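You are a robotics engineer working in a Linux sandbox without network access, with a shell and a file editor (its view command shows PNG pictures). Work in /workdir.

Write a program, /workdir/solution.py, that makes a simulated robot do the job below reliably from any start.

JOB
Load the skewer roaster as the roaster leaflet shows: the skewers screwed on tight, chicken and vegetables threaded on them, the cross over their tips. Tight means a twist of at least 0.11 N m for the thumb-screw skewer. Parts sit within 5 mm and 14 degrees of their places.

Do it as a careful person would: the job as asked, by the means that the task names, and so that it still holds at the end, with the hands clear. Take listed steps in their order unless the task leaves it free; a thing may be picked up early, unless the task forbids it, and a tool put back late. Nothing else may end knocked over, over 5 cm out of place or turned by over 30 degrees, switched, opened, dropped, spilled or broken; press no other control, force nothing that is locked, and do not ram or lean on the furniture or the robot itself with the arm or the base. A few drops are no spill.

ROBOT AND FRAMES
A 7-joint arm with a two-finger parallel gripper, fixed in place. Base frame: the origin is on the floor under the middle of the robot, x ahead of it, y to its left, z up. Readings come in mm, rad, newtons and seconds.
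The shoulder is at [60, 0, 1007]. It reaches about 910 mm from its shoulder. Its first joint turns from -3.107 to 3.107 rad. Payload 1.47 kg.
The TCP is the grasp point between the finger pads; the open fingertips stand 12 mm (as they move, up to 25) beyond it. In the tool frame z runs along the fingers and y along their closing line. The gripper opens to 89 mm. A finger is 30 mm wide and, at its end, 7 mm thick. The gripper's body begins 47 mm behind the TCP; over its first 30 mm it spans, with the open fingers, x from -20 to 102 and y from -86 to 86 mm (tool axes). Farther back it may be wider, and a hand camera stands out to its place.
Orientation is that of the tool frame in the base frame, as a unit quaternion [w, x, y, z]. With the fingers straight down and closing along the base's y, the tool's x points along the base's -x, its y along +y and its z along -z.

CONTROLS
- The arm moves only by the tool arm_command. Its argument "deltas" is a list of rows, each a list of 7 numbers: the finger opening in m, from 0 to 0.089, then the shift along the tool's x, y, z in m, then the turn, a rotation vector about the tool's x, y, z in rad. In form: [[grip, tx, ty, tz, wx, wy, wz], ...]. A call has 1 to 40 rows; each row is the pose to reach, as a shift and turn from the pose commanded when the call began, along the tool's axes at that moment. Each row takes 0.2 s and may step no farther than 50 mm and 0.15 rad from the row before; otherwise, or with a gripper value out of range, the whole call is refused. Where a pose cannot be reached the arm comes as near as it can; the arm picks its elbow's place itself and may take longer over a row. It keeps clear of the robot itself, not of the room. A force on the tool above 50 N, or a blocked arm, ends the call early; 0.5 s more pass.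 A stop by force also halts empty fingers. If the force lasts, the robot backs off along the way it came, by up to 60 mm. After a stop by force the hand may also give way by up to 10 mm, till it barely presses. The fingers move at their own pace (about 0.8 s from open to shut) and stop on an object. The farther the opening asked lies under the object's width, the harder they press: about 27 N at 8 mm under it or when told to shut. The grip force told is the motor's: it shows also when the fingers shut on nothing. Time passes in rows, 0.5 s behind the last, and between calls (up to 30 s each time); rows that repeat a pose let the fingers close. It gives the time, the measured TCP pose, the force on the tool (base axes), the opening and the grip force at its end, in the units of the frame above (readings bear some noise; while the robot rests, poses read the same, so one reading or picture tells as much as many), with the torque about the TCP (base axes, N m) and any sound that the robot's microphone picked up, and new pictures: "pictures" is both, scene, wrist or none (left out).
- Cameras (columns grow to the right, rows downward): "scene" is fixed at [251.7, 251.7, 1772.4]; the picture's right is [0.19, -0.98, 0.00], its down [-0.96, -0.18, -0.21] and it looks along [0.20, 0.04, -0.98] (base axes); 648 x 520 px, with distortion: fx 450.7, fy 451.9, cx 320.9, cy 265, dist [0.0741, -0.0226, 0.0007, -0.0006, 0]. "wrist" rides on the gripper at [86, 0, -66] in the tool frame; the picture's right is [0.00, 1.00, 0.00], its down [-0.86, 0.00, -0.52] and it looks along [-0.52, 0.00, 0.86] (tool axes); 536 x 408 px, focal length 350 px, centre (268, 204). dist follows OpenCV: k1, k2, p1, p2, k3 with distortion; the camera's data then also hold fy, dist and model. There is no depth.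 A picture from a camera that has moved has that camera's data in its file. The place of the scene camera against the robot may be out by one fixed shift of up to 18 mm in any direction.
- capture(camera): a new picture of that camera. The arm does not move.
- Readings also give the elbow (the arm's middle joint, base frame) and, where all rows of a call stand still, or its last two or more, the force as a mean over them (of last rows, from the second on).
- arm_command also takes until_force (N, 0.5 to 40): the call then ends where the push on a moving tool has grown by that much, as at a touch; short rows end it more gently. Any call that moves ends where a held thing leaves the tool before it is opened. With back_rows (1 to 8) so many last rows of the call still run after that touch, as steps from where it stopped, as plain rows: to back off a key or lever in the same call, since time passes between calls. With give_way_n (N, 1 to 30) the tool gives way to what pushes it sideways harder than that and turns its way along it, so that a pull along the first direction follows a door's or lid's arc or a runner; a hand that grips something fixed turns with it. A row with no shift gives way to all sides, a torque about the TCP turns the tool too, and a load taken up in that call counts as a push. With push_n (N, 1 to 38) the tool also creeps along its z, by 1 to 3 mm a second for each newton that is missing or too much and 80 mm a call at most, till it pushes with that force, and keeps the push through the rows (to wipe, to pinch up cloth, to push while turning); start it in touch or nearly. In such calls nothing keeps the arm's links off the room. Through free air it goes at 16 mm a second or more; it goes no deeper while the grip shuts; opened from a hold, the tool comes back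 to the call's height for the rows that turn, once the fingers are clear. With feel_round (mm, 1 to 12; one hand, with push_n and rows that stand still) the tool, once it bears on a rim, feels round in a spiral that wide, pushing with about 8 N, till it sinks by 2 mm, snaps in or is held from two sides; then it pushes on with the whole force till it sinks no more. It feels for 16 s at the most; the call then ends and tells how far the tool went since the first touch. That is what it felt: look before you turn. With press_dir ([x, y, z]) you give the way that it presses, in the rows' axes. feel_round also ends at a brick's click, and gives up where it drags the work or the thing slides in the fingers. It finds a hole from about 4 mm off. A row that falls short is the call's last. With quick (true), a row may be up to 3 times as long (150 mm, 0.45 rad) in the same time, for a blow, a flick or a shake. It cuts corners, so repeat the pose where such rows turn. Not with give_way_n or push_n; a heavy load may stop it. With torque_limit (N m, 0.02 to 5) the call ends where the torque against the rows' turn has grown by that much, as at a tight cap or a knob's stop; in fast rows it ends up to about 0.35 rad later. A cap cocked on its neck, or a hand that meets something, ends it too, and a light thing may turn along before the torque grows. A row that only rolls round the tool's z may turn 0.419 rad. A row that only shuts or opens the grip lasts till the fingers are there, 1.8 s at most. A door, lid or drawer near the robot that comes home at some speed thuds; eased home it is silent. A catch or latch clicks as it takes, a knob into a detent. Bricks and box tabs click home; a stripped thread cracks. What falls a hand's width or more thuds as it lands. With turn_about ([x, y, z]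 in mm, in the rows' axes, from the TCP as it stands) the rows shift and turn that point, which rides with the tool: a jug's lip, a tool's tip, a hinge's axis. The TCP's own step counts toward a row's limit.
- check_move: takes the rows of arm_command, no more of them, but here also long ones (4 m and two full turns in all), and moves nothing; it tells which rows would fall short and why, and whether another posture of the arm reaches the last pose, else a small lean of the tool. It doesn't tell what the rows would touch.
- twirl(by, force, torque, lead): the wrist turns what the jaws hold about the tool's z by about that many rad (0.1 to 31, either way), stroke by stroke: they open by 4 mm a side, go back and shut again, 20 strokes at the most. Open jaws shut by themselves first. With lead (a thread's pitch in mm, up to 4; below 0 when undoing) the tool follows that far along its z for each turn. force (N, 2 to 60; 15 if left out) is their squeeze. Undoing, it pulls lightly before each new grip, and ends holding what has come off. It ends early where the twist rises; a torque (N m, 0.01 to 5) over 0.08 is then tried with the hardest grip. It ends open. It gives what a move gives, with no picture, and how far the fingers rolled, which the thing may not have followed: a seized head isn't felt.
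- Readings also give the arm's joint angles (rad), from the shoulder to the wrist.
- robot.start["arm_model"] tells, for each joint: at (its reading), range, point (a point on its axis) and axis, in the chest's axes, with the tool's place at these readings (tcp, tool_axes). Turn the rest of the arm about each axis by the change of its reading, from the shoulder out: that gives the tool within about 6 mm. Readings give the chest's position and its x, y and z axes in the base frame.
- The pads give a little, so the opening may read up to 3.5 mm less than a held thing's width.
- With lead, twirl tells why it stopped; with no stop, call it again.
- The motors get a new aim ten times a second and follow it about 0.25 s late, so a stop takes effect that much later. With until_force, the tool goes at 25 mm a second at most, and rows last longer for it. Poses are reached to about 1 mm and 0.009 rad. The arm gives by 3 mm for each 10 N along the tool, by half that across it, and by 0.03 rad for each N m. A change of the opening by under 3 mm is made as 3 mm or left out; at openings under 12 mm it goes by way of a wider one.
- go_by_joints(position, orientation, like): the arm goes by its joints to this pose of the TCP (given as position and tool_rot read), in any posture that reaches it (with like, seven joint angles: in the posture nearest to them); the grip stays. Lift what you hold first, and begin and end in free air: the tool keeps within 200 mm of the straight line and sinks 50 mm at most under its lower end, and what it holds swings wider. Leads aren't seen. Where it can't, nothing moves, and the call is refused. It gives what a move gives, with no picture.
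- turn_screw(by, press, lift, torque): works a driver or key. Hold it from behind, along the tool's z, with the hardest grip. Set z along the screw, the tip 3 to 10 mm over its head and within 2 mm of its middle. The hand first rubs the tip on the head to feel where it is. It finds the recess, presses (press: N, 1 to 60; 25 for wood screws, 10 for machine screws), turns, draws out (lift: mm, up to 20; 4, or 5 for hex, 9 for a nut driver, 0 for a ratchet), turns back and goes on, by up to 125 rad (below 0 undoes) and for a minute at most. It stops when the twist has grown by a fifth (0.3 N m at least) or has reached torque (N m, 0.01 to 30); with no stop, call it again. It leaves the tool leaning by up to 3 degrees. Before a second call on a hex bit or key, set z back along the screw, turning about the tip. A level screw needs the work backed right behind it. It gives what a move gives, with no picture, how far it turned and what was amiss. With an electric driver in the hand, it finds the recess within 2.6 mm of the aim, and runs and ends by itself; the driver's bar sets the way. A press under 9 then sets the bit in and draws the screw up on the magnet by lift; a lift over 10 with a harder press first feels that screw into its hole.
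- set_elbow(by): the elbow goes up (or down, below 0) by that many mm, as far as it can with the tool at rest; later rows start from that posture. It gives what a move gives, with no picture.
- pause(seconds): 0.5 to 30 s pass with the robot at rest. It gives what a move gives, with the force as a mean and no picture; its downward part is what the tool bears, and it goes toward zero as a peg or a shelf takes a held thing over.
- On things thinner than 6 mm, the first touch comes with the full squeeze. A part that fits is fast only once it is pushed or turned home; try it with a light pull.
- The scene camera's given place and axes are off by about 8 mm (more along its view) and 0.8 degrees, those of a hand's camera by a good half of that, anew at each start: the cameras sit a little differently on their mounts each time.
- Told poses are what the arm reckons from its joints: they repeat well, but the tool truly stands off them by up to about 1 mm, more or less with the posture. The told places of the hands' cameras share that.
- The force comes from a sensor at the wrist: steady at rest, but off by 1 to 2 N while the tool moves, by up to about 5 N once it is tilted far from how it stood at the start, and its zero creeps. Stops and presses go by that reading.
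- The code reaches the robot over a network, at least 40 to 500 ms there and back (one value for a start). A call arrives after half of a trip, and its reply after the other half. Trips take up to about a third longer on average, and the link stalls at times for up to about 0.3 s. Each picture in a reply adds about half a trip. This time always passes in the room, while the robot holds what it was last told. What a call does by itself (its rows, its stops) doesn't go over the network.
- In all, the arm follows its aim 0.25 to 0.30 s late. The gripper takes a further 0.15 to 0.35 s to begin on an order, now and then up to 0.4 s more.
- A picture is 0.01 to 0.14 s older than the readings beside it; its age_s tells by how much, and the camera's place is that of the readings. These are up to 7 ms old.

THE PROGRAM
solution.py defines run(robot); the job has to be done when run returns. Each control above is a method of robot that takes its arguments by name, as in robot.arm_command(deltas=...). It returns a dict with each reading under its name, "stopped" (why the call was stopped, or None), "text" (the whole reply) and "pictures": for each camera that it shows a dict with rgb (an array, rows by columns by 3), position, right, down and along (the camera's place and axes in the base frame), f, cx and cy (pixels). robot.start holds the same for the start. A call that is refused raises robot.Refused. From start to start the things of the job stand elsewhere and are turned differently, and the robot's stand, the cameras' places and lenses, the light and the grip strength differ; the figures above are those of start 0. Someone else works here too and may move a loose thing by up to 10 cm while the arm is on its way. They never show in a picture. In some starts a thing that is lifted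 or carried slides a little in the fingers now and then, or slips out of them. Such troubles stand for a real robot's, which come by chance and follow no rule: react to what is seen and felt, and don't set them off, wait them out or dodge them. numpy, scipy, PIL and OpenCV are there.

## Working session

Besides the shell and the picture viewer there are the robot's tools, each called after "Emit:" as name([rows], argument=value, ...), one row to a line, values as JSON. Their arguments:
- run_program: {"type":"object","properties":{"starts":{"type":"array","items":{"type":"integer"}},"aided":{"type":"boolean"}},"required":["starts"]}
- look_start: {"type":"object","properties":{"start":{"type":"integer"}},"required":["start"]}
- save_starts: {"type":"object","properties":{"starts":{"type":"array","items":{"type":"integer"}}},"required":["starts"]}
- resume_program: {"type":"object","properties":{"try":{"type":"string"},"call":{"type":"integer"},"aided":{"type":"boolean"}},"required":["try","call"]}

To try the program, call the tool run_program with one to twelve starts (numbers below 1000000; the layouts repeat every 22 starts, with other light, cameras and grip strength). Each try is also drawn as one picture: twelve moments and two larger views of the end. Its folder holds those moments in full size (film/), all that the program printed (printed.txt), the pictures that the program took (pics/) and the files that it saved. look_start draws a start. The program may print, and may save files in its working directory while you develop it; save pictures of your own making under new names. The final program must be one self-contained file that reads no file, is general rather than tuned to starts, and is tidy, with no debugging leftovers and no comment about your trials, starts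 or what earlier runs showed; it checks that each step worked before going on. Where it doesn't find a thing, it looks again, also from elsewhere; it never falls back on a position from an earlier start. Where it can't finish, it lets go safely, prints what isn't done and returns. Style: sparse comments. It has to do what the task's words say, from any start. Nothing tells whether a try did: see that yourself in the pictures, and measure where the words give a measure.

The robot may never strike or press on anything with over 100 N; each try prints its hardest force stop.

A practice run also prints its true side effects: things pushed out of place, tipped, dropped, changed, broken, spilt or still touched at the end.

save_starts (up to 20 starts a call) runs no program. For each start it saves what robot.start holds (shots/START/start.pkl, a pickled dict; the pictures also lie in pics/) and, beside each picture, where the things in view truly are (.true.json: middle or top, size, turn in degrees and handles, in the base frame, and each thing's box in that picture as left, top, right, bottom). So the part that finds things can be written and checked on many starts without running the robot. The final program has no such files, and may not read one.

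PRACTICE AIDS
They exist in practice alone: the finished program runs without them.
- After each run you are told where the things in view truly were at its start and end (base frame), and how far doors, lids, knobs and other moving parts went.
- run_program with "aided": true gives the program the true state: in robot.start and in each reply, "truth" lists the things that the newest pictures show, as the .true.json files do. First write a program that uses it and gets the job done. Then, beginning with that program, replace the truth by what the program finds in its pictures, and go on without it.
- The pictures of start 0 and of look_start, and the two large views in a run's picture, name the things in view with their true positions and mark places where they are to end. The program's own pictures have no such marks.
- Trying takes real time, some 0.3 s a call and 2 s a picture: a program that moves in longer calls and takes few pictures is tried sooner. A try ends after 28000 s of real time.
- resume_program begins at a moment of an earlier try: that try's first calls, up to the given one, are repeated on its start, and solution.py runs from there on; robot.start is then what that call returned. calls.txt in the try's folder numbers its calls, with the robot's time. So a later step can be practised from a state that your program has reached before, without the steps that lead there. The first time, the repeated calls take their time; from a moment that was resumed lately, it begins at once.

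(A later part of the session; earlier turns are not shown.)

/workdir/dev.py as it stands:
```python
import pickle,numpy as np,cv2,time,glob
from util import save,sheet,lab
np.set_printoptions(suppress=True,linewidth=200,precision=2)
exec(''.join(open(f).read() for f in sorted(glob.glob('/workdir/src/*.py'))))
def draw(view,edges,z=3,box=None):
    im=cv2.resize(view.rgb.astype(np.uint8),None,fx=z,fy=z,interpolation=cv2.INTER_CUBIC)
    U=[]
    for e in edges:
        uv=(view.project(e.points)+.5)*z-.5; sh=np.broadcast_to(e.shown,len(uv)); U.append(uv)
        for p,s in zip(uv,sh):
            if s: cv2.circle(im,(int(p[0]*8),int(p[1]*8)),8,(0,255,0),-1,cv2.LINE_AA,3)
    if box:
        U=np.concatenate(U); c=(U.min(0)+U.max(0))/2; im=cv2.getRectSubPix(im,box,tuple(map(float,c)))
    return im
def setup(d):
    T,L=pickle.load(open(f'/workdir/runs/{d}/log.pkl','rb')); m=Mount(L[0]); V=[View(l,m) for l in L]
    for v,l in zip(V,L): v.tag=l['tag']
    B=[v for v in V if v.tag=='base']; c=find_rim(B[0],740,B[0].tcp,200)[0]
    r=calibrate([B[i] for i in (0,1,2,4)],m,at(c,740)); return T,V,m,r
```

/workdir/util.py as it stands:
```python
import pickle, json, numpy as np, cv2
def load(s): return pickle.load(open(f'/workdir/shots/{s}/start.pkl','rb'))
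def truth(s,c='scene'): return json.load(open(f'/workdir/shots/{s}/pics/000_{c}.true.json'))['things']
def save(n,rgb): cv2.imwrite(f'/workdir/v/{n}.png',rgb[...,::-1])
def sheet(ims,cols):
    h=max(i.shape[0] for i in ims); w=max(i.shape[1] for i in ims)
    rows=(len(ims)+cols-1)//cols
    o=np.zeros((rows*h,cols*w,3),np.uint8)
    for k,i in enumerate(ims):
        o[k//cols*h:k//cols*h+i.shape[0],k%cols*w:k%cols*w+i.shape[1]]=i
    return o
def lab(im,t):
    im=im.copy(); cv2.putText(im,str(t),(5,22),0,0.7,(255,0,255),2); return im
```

```bash
cd /workdir; ls; ls runs; wc -l src/*.py dev.py; cat src/a_head.py src/b_view.py
```

```text
base0.py
base1.py
cal0.py
cal1.py
dev.py
geo.py
pics
runs
sh.py
shots
solution.py
src
start0
t1.py
t2.py
util.py
v
x0.pkl
003_start0
004_start0
005_start0
005_start1
005_start5
006_start0
007_start0
008_start0
009_start0
010_start0
011_start0
012_start0
013_start0
   73 src/a_head.py
  199 src/b_view.py
   74 src/c_dish.py
   19 dev.py
  365 total
"""Load the skewer roaster: screw on four skewers, thread the food, set the cross on top.

Lengths are in mm, angles in rad. A tool attitude is a yaw (where the hand camera stands, seen
from above) and a lean about the closing line (above 0 the camera rises).
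"""
from collections import namedtuple

import cv2
import numpy as np
from scipy.optimize import least_squares
from scipy.spatial.transform import Rotation

UP = np.array([0.0, 0.0, 1.0])
QUARTER = np.pi / 2

# The parts; heights of the dish count from the counter.
COUNTER_GUESS = 740.0
TRAY_FLOOR = 4.0
RIM_R, RIM_Z, RIM_BEAD = 99.7, 18.8, 2.3
ENAMEL_R, ENAMEL_Z = 97.5, 20.2
STUD_CIRCLE, WASHER_R, WASHER_Z, STUD_Z = 56.57, 12.1, 11.0, 19.0
NUT_R, NUT_H, ROD_R, SKEWER_H, PITCH = 12.85, 18.0, 2.45, 112.0, 1.25
TIP_Z = WASHER_Z + SKEWER_H
FOOD_R, HOLE_R = 19.0, 3.7
FOOD_H = {"chicken": 28.0, "pepper": 16.0, "courgette": 16.0}
ARM_HALF, ARM_LENGTH, PLATE_H, EYE_R = 10.0, 70.0, 2.0, 4.0
KNOB_R, CROSS_H = 11.0, 34.0


def turn(vector):
    return Rotation.from_rotvec(vector).as_matrix()


def wrap(angle, period=2 * np.pi):
    return (angle + period / 2) % period - period / 2


def heading(angle):
    angle = np.asarray(angle, float)
    return np.stack([np.cos(angle), np.sin(angle), 0 * angle], -1)


def bearing(vector):
    return np.arctan2(vector[1], vector[0])


def unit(vector):
    return vector / np.maximum(np.linalg.norm(vector, axis=-1, keepdims=True), 1e-9)


def at(place, z):
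    return np.array([place[0], place[1], z], float)


def apart(a, b):
    return float(np.hypot(a[0] - b[0], a[1] - b[1]))


def attitude(yaw, lean=0.0):
    c, s = np.cos(yaw), np.sin(yaw)
    return np.array([[c, s, 0], [s, -c, 0], [0, 0, -1.0]]) @ turn([0, lean, 0])


def tool_axes(reading):
    w, x, y, z = reading["tool_rot"]
    return Rotation.from_quat([x, y, z, w]).as_matrix()


def fingertip(opening):
    """How far the fingertips stand beyond the TCP; they swing on 55 mm links."""
    return np.sqrt(55.0 ** 2 - (opening / 2 - 8.8) ** 2) - 30.0


# ---------------------------------------------------------------- pictures

def camera_axes(picture):
    return np.stack([picture["right"], picture["down"], picture["along"]], 1).astype(float)


class Mount:
    """The hand camera's place on the tool: as told, and the error found by calibration."""

    def __init__(self, reading):
        picture, axes = reading["pictures"]["wrist"], tool_axes(reading)
        self.place = axes.T @ (picture["position"] - np.array(reading["position"]))
        self.axes = axes.T @ camera_axes(picture)
        self.correct(np.zeros(6))

    def correct(self, error):
        self.true_place = self.place + error[:3]
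        self.true_axes = turn(error[3:6] / 100) @ self.axes


class Picture:
    def __init__(self, picture):
        self.rgb = picture["rgb"].astype(np.float32)
        r, g, b = self.rgb.transpose(2, 0, 1)
        self.red = (r - g) - 0.7 * np.abs(g - b)
        self.grey = self.rgb.mean(2)
        self.focal = np.array([picture["f"], picture.get("fy", picture["f"])])
        self.middle = np.array([picture["cx"], picture["cy"]])
        self.radial = picture.get("dist", (0.0, 0.0))[:2]
        self.told_place, self.told_axes = np.array(picture["position"], float), camera_axes(picture)
        self.free = np.zeros(self.grey.shape, np.float32)
        self.free[3:-3, 3:-3] = 1

    @property
    def place(self):
        return self.told_place

    @property
    def axes(self):
        return self.told_axes

    def project(self, points):
        local = (points - self.place) @ self.axes
        flat = np.clip(local[..., :2] / np.maximum(local[..., 2:], 1.0), -1.5, 1.5)
        r2 = (flat ** 2).sum(-1, keepdims=True)
        return self.middle + self.focal * flat * (1 + r2 * (self.radial[0] + r2 * self.radial[1]))

    def ray(self, pixels):
        flat = (pixels - self.middle) / self.focal
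        return np.concatenate([flat, np.ones_like(flat[..., :1])], -1) @ self.axes.T

    def on_level(self, pixels, z):
        ray = self.ray(pixels)
        return self.place + ray * (z - self.place[2]) / np.minimum(ray[..., 2:], -0.05)

    def sample(self, image, points):
        return pick(image, self.project(points))

    def shows(self, points):
        return self.sample(self.free, points) > 0.99


class View(Picture):
    """A picture of the hand camera, with the tool's pose and the fingers masked out."""

    def __init__(self, reading, mount):
        super().__init__(reading["pictures"]["wrist"])
        self.mount = mount
        self.tool = self.told_axes @ mount.axes.T
        self.tcp = self.told_place - self.tool @ mount.place
        self.opening = reading["gripper_width"]
        half, tip = self.opening / 2, fingertip(self.opening)
        self.unmasked = self.free.copy()
        for side in (-1, 1):
            for depth, outer, end in ((17, 11, tip + 1.5), (19, 15, tip - 14), (22, 40, tip - 36)):
                box = [[x, side * y, z] for x in (-depth, depth) for y in (half - 0.5, half + outer)
                       for z in (end, -35)]
                corners = self.project(self.world(np.array(box)))
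                cv2.fillConvexPoly(self.free, cv2.convexHull(corners.astype(np.int32)), 0)

    @property
    def place(self):
        return self.tcp + self.tool @ self.mount.true_place

    @property
    def axes(self):
        return self.tool @ self.mount.true_axes

    def world(self, local):
        return self.tcp + local @ self.tool.T

    def local(self, points):
        return (points - self.tcp) @ self.tool


def pick(image, pixels):
    flat = pixels.reshape(-1, 2).astype(np.float32)
    count = len(flat)
    flat = np.pad(flat, ((0, -count % 512 + 512), (0, 0))).reshape(-1, 512, 2)
    values = cv2.remap(image, flat, None, cv2.INTER_LINEAR)
    return values.reshape((-1,) + image.shape[2:])[:count].reshape(pixels.shape[:-1] + image.shape[2:])


def ground(centre, half, step, z):
    """A level grid of points; rows run along y, columns along x."""
    ticks = np.arange(-half, half + step / 2, step)
    x, y = np.meshgrid(centre[0] + ticks, centre[1] + ticks)
    return np.stack([x, y, np.full_like(x, z)], -1)


def radii(half, step):
    ticks = np.arange(-(half // step), half // step + 1) * step
    return np.hypot(*np.meshgrid(ticks, ticks))


def mean_over(image, mask):
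    return cv2.filter2D(image.astype(np.float32), -1, (mask / mask.sum()).astype(np.float32))


def peaks(score, grid, least, spacing, most):
    score, found = score.copy(), []
    while len(found) < most and score.max() > least:
        index = np.unravel_index(score.argmax(), score.shape)
        found.append((grid[index].copy(), float(score[index])))
        score[np.linalg.norm(grid - grid[index], axis=-1) < spacing] = -np.inf
    return found


# ---------------------------------------------------------------- fitting outlines

# Points of an outline, the way out of the part there, and which of them show. With a channel,
# that channel falls (sign 1) or rises (sign -1) on the way out; without, any step of colour counts.
Edge = namedtuple("Edge", "points along out shown channel sign", defaults=(True, None, 1))
Fit = namedtuple("Fit", "x support seen")


def circle(centre, radius, count, axes=np.eye(3)):
    angles = np.linspace(0, 2 * np.pi, count, endpoint=False)
    out = heading(angles) @ axes.T
    return Edge(centre + radius * out, heading(angles + QUARTER) @ axes.T, out)


def line(start, end, count, out):
    points = np.linspace(start, end, count)
    return Edge(points, np.tile(unit(end - start), (count, 1)), np.tile(out, (count, 1)))


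def flanks(view, start, end, radius, count):
    """The two silhouette lines of a cylinder."""
    side = unit(np.cross(end - start, start - view.place))
    return [line(start + s * radius * side, end + s * radius * side, count, s * side) for s in (-1, 1)]


def facing_away(view, edge):
    """Above 0 where the wall under a level outline is turned away from the camera."""
    sight = edge.points - view.place
    return (sight * edge.out).sum(1) / np.abs(sight[:, 2])


def seek(view, edge, reach):
    """Finds the picture's edge across each point: its pixels, normals, and which were seen and found."""
    pixels = view.project(edge.points)
    along = unit(view.project(edge.points + 0.1 * edge.along) - pixels)
    normal = along[:, ::-1] * [-1, 1]
    outward = ((view.project(edge.points + 0.1 * edge.out) - pixels) * normal).sum(1)
    normal *= np.where(outward < 0, -1, 1)[:, None]
    steps = np.arange(-reach - 1, reach + 1.1, 0.5)
    across = pixels[:, None] + steps[:, None] * normal[:, None]
    image = getattr(view, edge.channel or "rgb")
    profile = np.mean([pick(image, across + k * along[:, None]) for k in (-1, 0, 1)], 0)
    fall = profile[:, :-2] - profile[:, 2:]
    strength = edge.sign * fall if edge.channel else np.linalg.norm(fall, axis=2)
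    best = (strength[:, 1:-1] * (1 - 0.5 * (steps[2:-2] / reach) ** 2)).argmax(1) + 1
    before, peak, after = (strength[np.arange(len(best)), best + k] for k in (-1, 0, 1))
    offset = steps[best + 1] + 0.25 * np.clip((before - after) / np.minimum(before - 2 * peak + after, -1e-6), -2, 2)
    hit = pixels + offset[:, None] * normal
    free = view.unmasked if edge.channel == "grey" and edge.sign < 0 else view.free
    seen = edge.shown & (pick(free, pixels) > 0.99)
    return hit, normal, seen, seen & (peak > 4) & (peak >= 0.9 * np.maximum(before, after))


def fit(views, outline, start, slack, reaches):
    """Fits outline(view, x) to the views; slack is how far each of x may be expected from start."""
    start = np.array(start, float)
    x = start
    for reach in reaches:
        marks = [[seek(view, edge, reach) for edge in outline(view, x)] for view in views]

        def misses(x):
            return np.concatenate([((view.project(edge.points) - hit) * normal).sum(1)[found]
                                   for view, row in zip(views, marks)
                                   for edge, (hit, normal, _, found) in zip(outline(view, x), row)])

        x = least_squares(lambda x: np.r_[misses(x), (x - start) / slack], x, x_scale="jac", max_nfev=10,
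                          loss="soft_l1" if reach > 3 else "cauchy", f_scale=0.6).x
    seen = sum(mark[2].sum() for row in marks for mark in row)
    return Fit(x, (np.abs(misses(x)) < 1.0).sum() / max(seen, 1), seen)
```

```bash
cd /workdir; cat src/c_dish.py dev.py util.py sh.py base0.py
```

```text
# ---------------------------------------------------------------- the dish

def find_rim(picture, z, centre, half):
    """The best place for the red rim, and the share of it that shows there."""
    grid = ground(centre, half + 110, 3.0, z + RIM_Z)
    red = picture.sample(picture.red / (picture.rgb[..., 0] + 40), grid) * picture.shows(grid)
    thin = cv2.morphologyEx(red, cv2.MORPH_TOPHAT, cv2.getStructuringElement(cv2.MORPH_ELLIPSE, (9, 9)))
    marked = cv2.dilate(((thin > 0.1) & (red > 0.12)).astype(np.uint8), np.ones((3, 3)))
    r = radii(120, 3.0)
    score = mean_over(marked, np.abs(r - RIM_R - 1) < 2) - mean_over(marked, np.abs(r - 84) < 5)
    return peaks(score, grid, -1, 1, 1)[0]


def studs(dish):
    return dish[:3] + STUD_CIRCLE * heading(dish[3] + QUARTER * np.arange(4))


def find_studs(views, centre):
    """The dish's yaw, from the steel that is bluer than the enamel."""
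    angles = np.radians(np.arange(90))
    patch = ground((0, 0), 8, 4.0, WASHER_Z).reshape(-1, 3)
    points = centre + STUD_CIRCLE * heading(angles[:, None] + QUARTER * np.arange(4))[:, :, None] + patch
    score = sum(view.sample(view.rgb[..., 2] / (view.rgb[..., 0] + 10), points).mean((1, 2)) for view in views)
    return angles[score.argmax()]


def rim_outline(view, dish):
    bead = circle(dish[:3] + RIM_Z * UP, RIM_R, 120)
    away = facing_away(view, bead)
    side = unit(np.cross(bead.points - view.place, bead.along))
    side *= np.sign((side * bead.out).sum(1, keepdims=True))
    enamel = circle(dish[:3] + ENAMEL_Z * UP, ENAMEL_R, 120)
    return [Edge(bead.points + RIM_BEAD * side, bead.along, side, away > 0.1, "red"),
            Edge(bead.points - RIM_BEAD * side, bead.along, -side, away < 0.15, "red"),
            Edge(enamel.points, enamel.along, -enamel.out, away > 0.25, "red")]


def washer_outline(view, stud):
    top = circle(stud + WASHER_Z * UP, WASHER_R, 32)
    return [top._replace(shown=facing_away(view, top) > -0.05)]


def finger_outline(view, F=(0.45, 0.45, 11.9, -14.9, 12.0)):
    edges, half = [], view.opening / 2
    for side in (-1, 1):
        for start, end, out in (([-11, half + F[0], F[2]], [10, half + F[0], F[2]], [0, -1, 0]),
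                                ([F[3], half + F[1], 8], [F[3], half + F[1], -8], [0, -1, 0]),
                                ([15, half + 3.5, F[4]], [15, half + 6, F[4]], [0, 0, 1])):
            start, end, out = (np.array(v) * [1, side, 1] for v in (start, end, out))
            edge = line(view.world(start), view.world(end), 8, view.tool @ out)
            edges.append(edge._replace(channel="grey", sign=-1))
    return edges


def calibrate(views, mount, dish):
    """Fits the camera's mount and the dish's pose together, to the dish and the fingertips."""
    def outline(view, x, parts):
        mount.correct(x[4:])
        edges = rim_outline(view, x[:4])
        if parts > 0:
            edges += [edge for stud in studs(x[:4]) for edge in washer_outline(view, stud)]
        return edges + (finger_outline(view) if parts > 1 else [])

    slack = np.array([30, 30, 30, 0.1, 5, 5, 5, 1, 1, 1])
    x = np.r_[dish[:3], 0, np.zeros(6)]
    x = fit(views, lambda v, x: outline(v, x, 0), x, slack, (24, 12, 6)).x
    mount.correct(x[4:])
    x[3] = find_studs(views, x[:3])
    x = fit(views, lambda v, x: outline(v, x, 1), x, slack, (6, 3)).x
    result = fit(views, lambda v, x: outline(v, x, 2), x, slack, (16, 5, 2))
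    mount.correct(result.x[4:])
    return result._replace(x=result.x[:4])


import pickle,numpy as np,cv2,time,glob
from util import save,sheet,lab
np.set_printoptions(suppress=True,linewidth=200,precision=2)
exec(''.join(open(f).read() for f in sorted(glob.glob('/workdir/src/*.py'))))
def draw(view,edges,z=3,box=None):
    im=cv2.resize(view.rgb.astype(np.uint8),None,fx=z,fy=z,interpolation=cv2.INTER_CUBIC)
    U=[]
    for e in edges:
        uv=(view.project(e.points)+.5)*z-.5; sh=np.broadcast_to(e.shown,len(uv)); U.append(uv)
        for p,s in zip(uv,sh):
            if s: cv2.circle(im,(int(p[0]*8),int(p[1]*8)),8,(0,255,0),-1,cv2.LINE_AA,3)
    if box:
        U=np.concatenate(U); c=(U.min(0)+U.max(0))/2; im=cv2.getRectSubPix(im,box,tuple(map(float,c)))
    return im
def setup(d):
    T,L=pickle.load(open(f'/workdir/runs/{d}/log.pkl','rb')); m=Mount(L[0]); V=[View(l,m) for l in L]
    for v,l in zip(V,L): v.tag=l['tag']
    B=[v for v in V if v.tag=='base']; c=find_rim(B[0],740,B[0].tcp,200)[0]
    r=calibrate([B[i] for i in (0,1,2,4)],m,at(c,740)); return T,V,m,r
import pickle, json, numpy as np, cv2
def load(s): return pickle.load(open(f'/workdir/shots/{s}/start.pkl','rb'))
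def truth(s,c='scene'): return json.load(open(f'/workdir/shots/{s}/pics/000_{c}.true.json'))['things']
def save(n,rgb): cv2.imwrite(f'/workdir/v/{n}.png',rgb[...,::-1])
def sheet(ims,cols):
    h=max(i.shape[0] for i in ims); w=max(i.shape[1] for i in ims)
    rows=(len(ims)+cols-1)//cols
    o=np.zeros((rows*h,cols*w,3),np.uint8)
    for k,i in enumerate(ims):
        o[k//cols*h:k//cols*h+i.shape[0],k%cols*w:k%cols*w+i.shape[1]]=i
    return o
def lab(im,t):
    im=im.copy(); cv2.putText(im,str(t),(5,22),0,0.7,(255,0,255),2); return im
import sys,glob
from util import *
d=sys.argv[1]; fs=sorted(glob.glob(f'runs/{d}/pics/*_wrist.png'))
sel=eval(f'fs[{sys.argv[2]}]') if ':' in sys.argv[2] else [f'runs/{d}/pics/{int(i):03d}_wrist.png' for i in sys.argv[2].split(',')]
z=float(sys.argv[3]) if len(sys.argv)>3 else 1; c=int(sys.argv[4]) if len(sys.argv)>4 else 3
save('a',cv2.resize(sheet([lab(cv2.imread(f)[...,::-1],f.split('/')[-1][:3]) for f in sel],c),None,fx=z,fy=z,interpolation=cv2.INTER_AREA if z<1 else cv2.INTER_CUBIC))
import numpy as np, cv2, pickle
from scipy.spatial.transform import Rotation as Rot
def rv(w): return Rot.from_rotvec(w).as_matrix()
def wrap(a): return (a+np.pi)%(2*np.pi)-np.pi
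def down(yaw, tilt=0.0):
    c, s = np.cos(yaw), np.sin(yaw)
    return np.array([[c, s, 0], [s, -c, 0], [0, 0, -1.0]]) @ rv([0, tilt, 0])
def az(p): return np.arctan2(p[1],p[0]-60)
def txt(r): print(' | '.join(l for l in r['text'].split('\n') if not l.startswith(('chest','elbow','joint','tool_rot'))))
class Arm:
    def __init__(self, robot):
        self.robot = robot; self.r = robot.start; self.grip = self.r['gripper_width']/1000 if self.r['grip_force']<3 else 0; self.log=[]; self.aim=(self.p,self.R)
    @property
    def p(self): return np.array(self.r['position'], float)
    @property
    def R(self):
        w, x, y, z = self.r['tool_rot']; return Rot.from_quat([x, y, z, w]).as_matrix()
    @property
    def yaw(self): return np.arctan2(-self.R[0,1],self.R[1,1])*1.0+np.pi if False else np.arctan2(self.R[0,1],-self.R[1,1])
    def cmd(self, rows, **kw):
        self.r = self.robot.arm_command(deltas=[list(map(float, r)) for r in rows], **kw)
        if self.r['stopped']: print('STOP', self.r['stopped'][:90])
        return self.r
    def follow(self,P,**kw):
        for i in range(0,len(P),24):
            p0,R0=self.aim; part=P[i:i+24]; last=i+24>=len(P)
            rows=[[self.grip,*(R0.T@(q-p0)/1000),*Rot.from_matrix(R0.T@R).as_rotvec()] for q,R in part]
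            self.cmd(rows,**{k:v for k,v in kw.items() if last or k!='pictures'}); self.aim=part[-1]
            if self.r['stopped']: self.aim=(self.p,self.R); return
    def path(self,p,yaw,tilt,step,turn=0.13):
        p0,R0=self.aim; y0=np.arctan2(R0[0,1],-R0[1,1])
        free=self.r['joint angles'][6]+wrap(az(p)-az(p0)); dy=free+wrap(yaw-y0-free)
        e=Rot.from_matrix(down(y0).T@R0).as_rotvec(); e1=np.array([0,tilt,0])
        n = max(1, int(np.ceil(max(np.linalg.norm(p-p0) / step, (abs(dy)+np.linalg.norm(e1-e)) / turn))))
        return [(p0+(p-p0)*k/n, down(y0+dy*k/n)@rv(e+(e1-e)*k/n)) for k in range(1,n+1)]
    def move(self,p,yaw=None,tilt=0,step=40,**kw):
        self.follow(self.path(np.array(p,float),self.yaw if yaw is None else yaw,tilt,step),**kw)
    def goto(self,p,yaw=None,tilt=0,pic=False,step=40):
        yaw=self.yaw if yaw is None else yaw; p=np.array(p,float); R=down(yaw,tilt); E=[]
        for k in range(3):
            self.follow(self.path(p+[0,0,3],yaw+0.025,tilt,step)+[(p,R)]*2); self.aim=(self.p,self.R)
            e=p-self.p; w=Rot.from_matrix(self.R.T@R).as_rotvec(); E.append((e.round(1).tolist(),(w*1000).round().tolist()))
            if abs(e).max()<0.3 and abs(w).max()<0.003: break
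        print('goto',E)
        if pic: self.snap()
    def jaws(self,w,n=2,**kw):
        self.grip=w/1000; self.cmd([[self.grip,0,0,0,0,0,0]]*n,**kw)
    def snap(self,c='wrist'):
        self.cmd([[self.grip,0,0,0,0,0,0]],pictures=c); self.log.append(self.r)
```

View /workdir/start0/pics/000_scene.png

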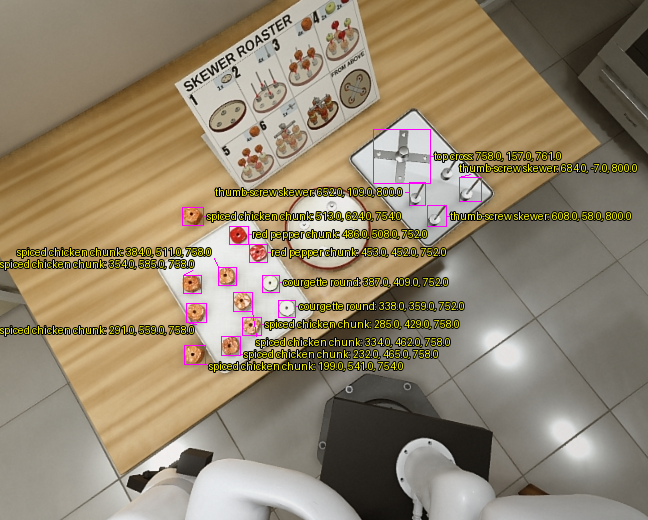

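```bash
cd /workdir; python sh.py 005_start0 "0:20" 0.6 5; python - <<'E'
import pickle
T,L=pickle.load(open('runs/005_start0/log.pkl','rb'))
print([l['tag'] for l in L])
for t in T: print(t)
print(L[0].keys())
E
```

```text
['base', 'base', 'base', 'base', 'base', 'base', 'tools', 'tools', 'tools', 'skewer', 'skewer', 'cross', 'cross', 'food', 'food', 'piece', 'piece', 'piece']
{'name': 'spiced chicken chunk', 'centre': [354.0, 585.0, 758.0], 'size': [38.0, 38.0, 28.0], 'yaw': -64.0, 'tilt': 0, 'foot_top_z': [744.0, 772.0]}
{'name': 'spiced chicken chunk', 'centre': [513.0, 624.0, 754.0], 'size': [38.0, 38.0, 28.0], 'yaw': -115.0, 'tilt': 0, 'foot_top_z': [740.0, 768.0]}
{'name': 'red pepper chunk', 'centre': [486.0, 508.0, 752.0], 'size': [38.0, 38.0, 16.0], 'yaw': -45.0, 'tilt': 0, 'foot_top_z': [744.0, 760.0]}
{'name': 'spiced chicken chunk', 'centre': [199.0, 541.0, 754.0], 'size': [38.0, 38.0, 28.0], 'yaw': 166.0, 'tilt': 0, 'foot_top_z': [740.0, 768.0]}
{'name': 'spiced chicken chunk', 'centre': [384.0, 511.0, 758.0], 'size': [38.0, 38.0, 28.0], 'yaw': 20.0, 'tilt': 0, 'foot_top_z': [744.0, 772.0]}
{'name': 'courgette round', 'centre': [387.0, 409.0, 752.0], 'size': [38.0, 38.0, 16.0], 'yaw': -25.0, 'tilt': 0, 'foot_top_z': [744.0, 760.0]}
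{'name': 'spiced chicken chunk', 'centre': [291.0, 559.0, 758.0], 'size': [38.0, 38.0, 28.0], 'yaw': 75.0, 'tilt': 0, 'foot_top_z': [744.0, 772.0]}
{'name': 'spiced chicken chunk', 'centre': [334.0, 462.0, 758.0], 'size': [38.0, 38.0, 28.0], 'yaw': 45.0, 'tilt': 0, 'foot_top_z': [744.0, 772.0]}
{'name': 'courgette round', 'centre': [338.0, 359.0, 752.0], 'size': [38.0, 38.0, 16.0], 'yaw': -5.0, 'tilt': 0, 'foot_top_z': [744.0, 760.0]}
{'name': 'spiced chicken chunk', 'centre': [232.0, 465.0, 758.0], 'size': [38.0, 38.0, 28.0], 'yaw': 30.0, 'tilt': 0, 'foot_top_z': [744.0, 772.0]}
{'name': 'spiced chicken chunk', 'centre': [285.0, 429.0, 758.0], 'size': [38.0, 38.0, 28.0], 'yaw': -19.0, 'tilt': 0, 'foot_top_z': [744.0, 772.0]}
{'name': 'red pepper chunk', 'centre': [453.0, 452.0, 752.0], 'size': [38.0, 38.0, 16.0], 'yaw': 130.0, 'tilt': 0, 'foot_top_z': [744.0, 760.0]}
{'name': 'top cross', 'centre': [758.0, 157.0, 761.0], 'size': [114.0, 114.0, 34.0], 'yaw': -41.0, 'tilt': 0, 'foot_top_z': [744.0, 778.0]}
{'name': 'thumb-screw skewer', 'centre': [608.0, 58.0, 800.0], 'size': [26.0, 26.0, 112.0], 'yaw': -41.0, 'tilt': 0, 'foot_top_z': [744.0, 856.0]}
{'name': 'thumb-screw skewer', 'centre': [684.0, -7.0, 800.0], 'size': [26.0, 26.0, 112.0], 'yaw': -41.0, 'tilt': 0, 'foot_top_z': [744.0, 856.0]}
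{'name': 'thumb-screw skewer', 'centre': [652.0, 109.0, 800.0], 'size': [26.0, 26.0, 112.0], 'yaw': -41.0, 'tilt': 0, 'foot_top_z': [744.0, 856.0]}
dict_keys(['stopped', 'time', 'position', 'tool_rot', 'force', 'mean force', 'torque', 'gripper_width', 'grip_force', 'joint angles', 'elbow', "joints allow a turn about the tool's z of", 'chest position', 'chest axes', 'truth', 'pictures', 'tag'])
```

View /workdir/v/a.png

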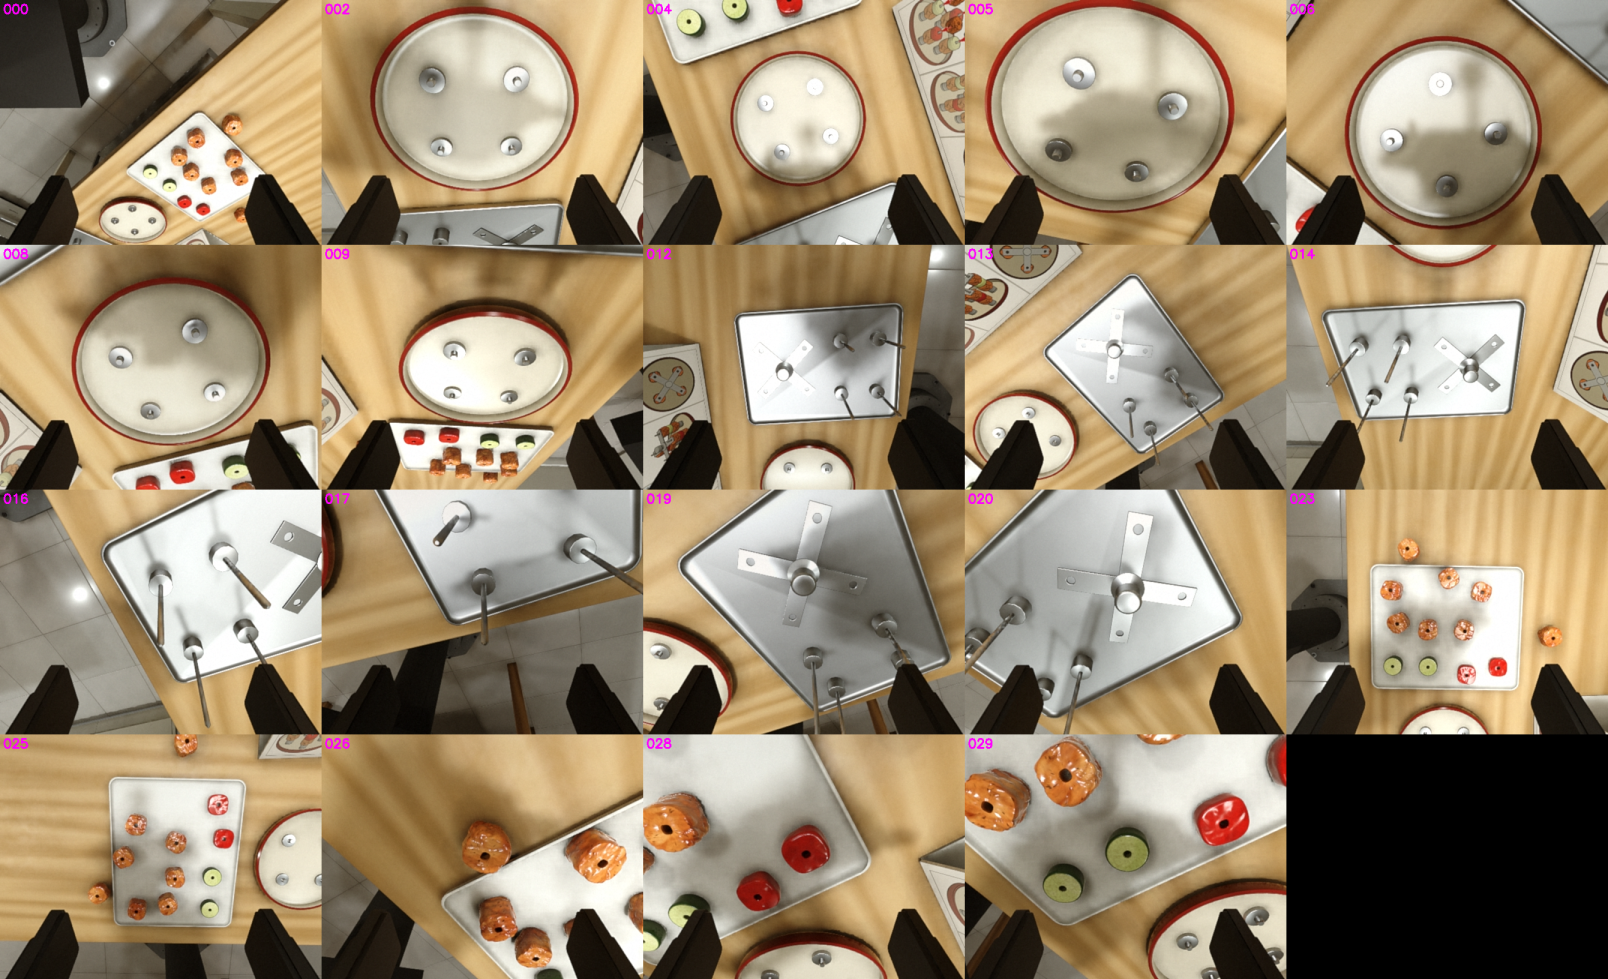

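```bash
cd /workdir; cat geo.py | head -40; python - <<'E'
from util import *
import collections
names=collections.Counter()
for s in range(22):
    for c in ('scene','wrist'):
        for t in truth(s,c): names[t['name']]+=1
print(names)
for t in truth(0,'wrist'): print({k:v for k,v in t.items()})
E
```

```text
import numpy as np, cv2
def proj(c,P):
    P=np.asarray(P,float)-c['position']; z=P@c['along']; x=P@c['right']/z; y=P@c['down']/z
    if 'dist' in c:
        k1,k2,p1,p2,k3=c['dist']; r=x*x+y*y; g=1+r*(k1+r*(k2+r*k3))
        x,y=x*g+2*p1*x*y+p2*(r+2*x*x), y*g+p1*(r+2*y*y)+2*p2*x*y
    return np.stack([c['cx']+c['f']*x,c['cy']+c.get('fy',c['f'])*y],-1)
def ray(c,uv):
    return c['along']+c['right']*(uv[0]-c['cx'])/c['f']+c['down']*(uv[1]-c['cy'])/c['f']
def tri(obs):
    A=np.zeros((3,3));b=np.zeros(3)
    for c,uv in obs:
        d=ray(c,uv);d/=np.linalg.norm(d);M=np.eye(3)-np.outer(d,d);A+=M;b+=M@c['position']
    return np.linalg.solve(A,b)
def atz(c,uv,z):
    d=ray(c,uv); return c['position']+d*(z-c['position'][2])/d[2]
Counter({'spiced chicken chunk': 352, 'thumb-screw skewer': 132, 'red pepper chunk': 88, 'courgette round': 88, 'top cross': 44})
{'name': 'spiced chicken chunk', 'centre': [354.0, 585.0, 758.0], 'size': [38.0, 38.0, 28.0], 'yaw': -64.0, 'tilt': 0, 'foot_top_z': [744.0, 772.0], 'box': [384, 281, 414, 310]}
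{'name': 'spiced chicken chunk', 'centre': [513.0, 624.0, 754.0], 'size': [38.0, 38.0, 28.0], 'yaw': -115.0, 'tilt': 0, 'foot_top_z': [740.0, 768.0], 'box': [389, 346, 411, 372]}
{'name': 'red pepper chunk', 'centre': [486.0, 508.0, 752.0], 'size': [38.0, 38.0, 16.0], 'yaw': -45.0, 'tilt': 0, 'foot_top_z': [744.0, 760.0], 'box': [326, 338, 351, 360]}
{'name': 'spiced chicken chunk', 'centre': [199.0, 541.0, 754.0], 'size': [38.0, 38.0, 28.0], 'yaw': 166.0, 'tilt': 0, 'foot_top_z': [740.0, 768.0], 'box': [369, 192, 405, 226]}
{'name': 'spiced chicken chunk', 'centre': [384.0, 511.0, 758.0], 'size': [38.0, 38.0, 28.0], 'yaw': 20.0, 'tilt': 0, 'foot_top_z': [744.0, 772.0], 'box': [334, 295, 361, 325]}
{'name': 'courgette round', 'centre': [387.0, 409.0, 752.0], 'size': [38.0, 38.0, 16.0], 'yaw': -25.0, 'tilt': 0, 'foot_top_z': [744.0, 760.0], 'box': [271, 298, 295, 320]}
{'name': 'spiced chicken chunk', 'centre': [291.0, 559.0, 758.0], 'size': [38.0, 38.0, 28.0], 'yaw': 75.0, 'tilt': 0, 'foot_top_z': [744.0, 772.0], 'box': [373, 248, 405, 280]}
{'name': 'spiced chicken chunk', 'centre': [334.0, 462.0, 758.0], 'size': [38.0, 38.0, 28.0], 'yaw': 45.0, 'tilt': 0, 'foot_top_z': [744.0, 772.0], 'box': [304, 270, 333, 302]}
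{'name': 'courgette round', 'centre': [338.0, 359.0, 752.0], 'size': [38.0, 38.0, 16.0], 'yaw': -5.0, 'tilt': 0, 'foot_top_z': [744.0, 760.0], 'box': [238, 274, 263, 298]}
{'name': 'spiced chicken chunk', 'centre': [232.0, 465.0, 758.0], 'size': [38.0, 38.0, 28.0], 'yaw': 30.0, 'tilt': 0, 'foot_top_z': [744.0, 772.0], 'box': [311, 213, 342, 248]}
{'name': 'spiced chicken chunk', 'centre': [285.0, 429.0, 758.0], 'size': [38.0, 38.0, 28.0], 'yaw': -19.0, 'tilt': 0, 'foot_top_z': [744.0, 772.0], 'box': [284, 246, 313, 277]}
{'name': 'red pepper chunk', 'centre': [453.0, 452.0, 752.0], 'size': [38.0, 38.0, 16.0], 'yaw': 130.0, 'tilt': 0, 'foot_top_z': [744.0, 760.0], 'box': [295, 325, 320, 348]}
{'name': 'top cross', 'centre': [758.0, 157.0, 761.0], 'size': [114.0, 114.0, 34.0], 'yaw': -41.0, 'tilt': 0, 'foot_top_z': [744.0, 778.0]}
{'name': 'thumb-screw skewer', 'centre': [608.0, 58.0, 800.0], 'size': [26.0, 26.0, 112.0], 'yaw': -41.0, 'tilt': 0, 'foot_top_z': [744.0, 856.0]}
{'name': 'thumb-screw skewer', 'centre': [684.0, -7.0, 800.0], 'size': [26.0, 26.0, 112.0], 'yaw': -41.0, 'tilt': 0, 'foot_top_z': [744.0, 856.0]}
{'name': 'thumb-screw skewer', 'centre': [652.0, 109.0, 800.0], 'size': [26.0, 26.0, 112.0], 'yaw': -41.0, 'tilt': 0, 'foot_top_z': [744.0, 856.0], 'box': [120, 396, 136, 408]}
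```

```bash
cd /workdir; python - <<'E'
from util import *
ims=[lab(cv2.resize(load(s)['pictures']['scene']['rgb'],None,fx=.5,fy=.5,interpolation=cv2.INTER_AREA),s) for s in range(22)]
save('a',sheet(ims,6))
E
```

```text
(no output)
```

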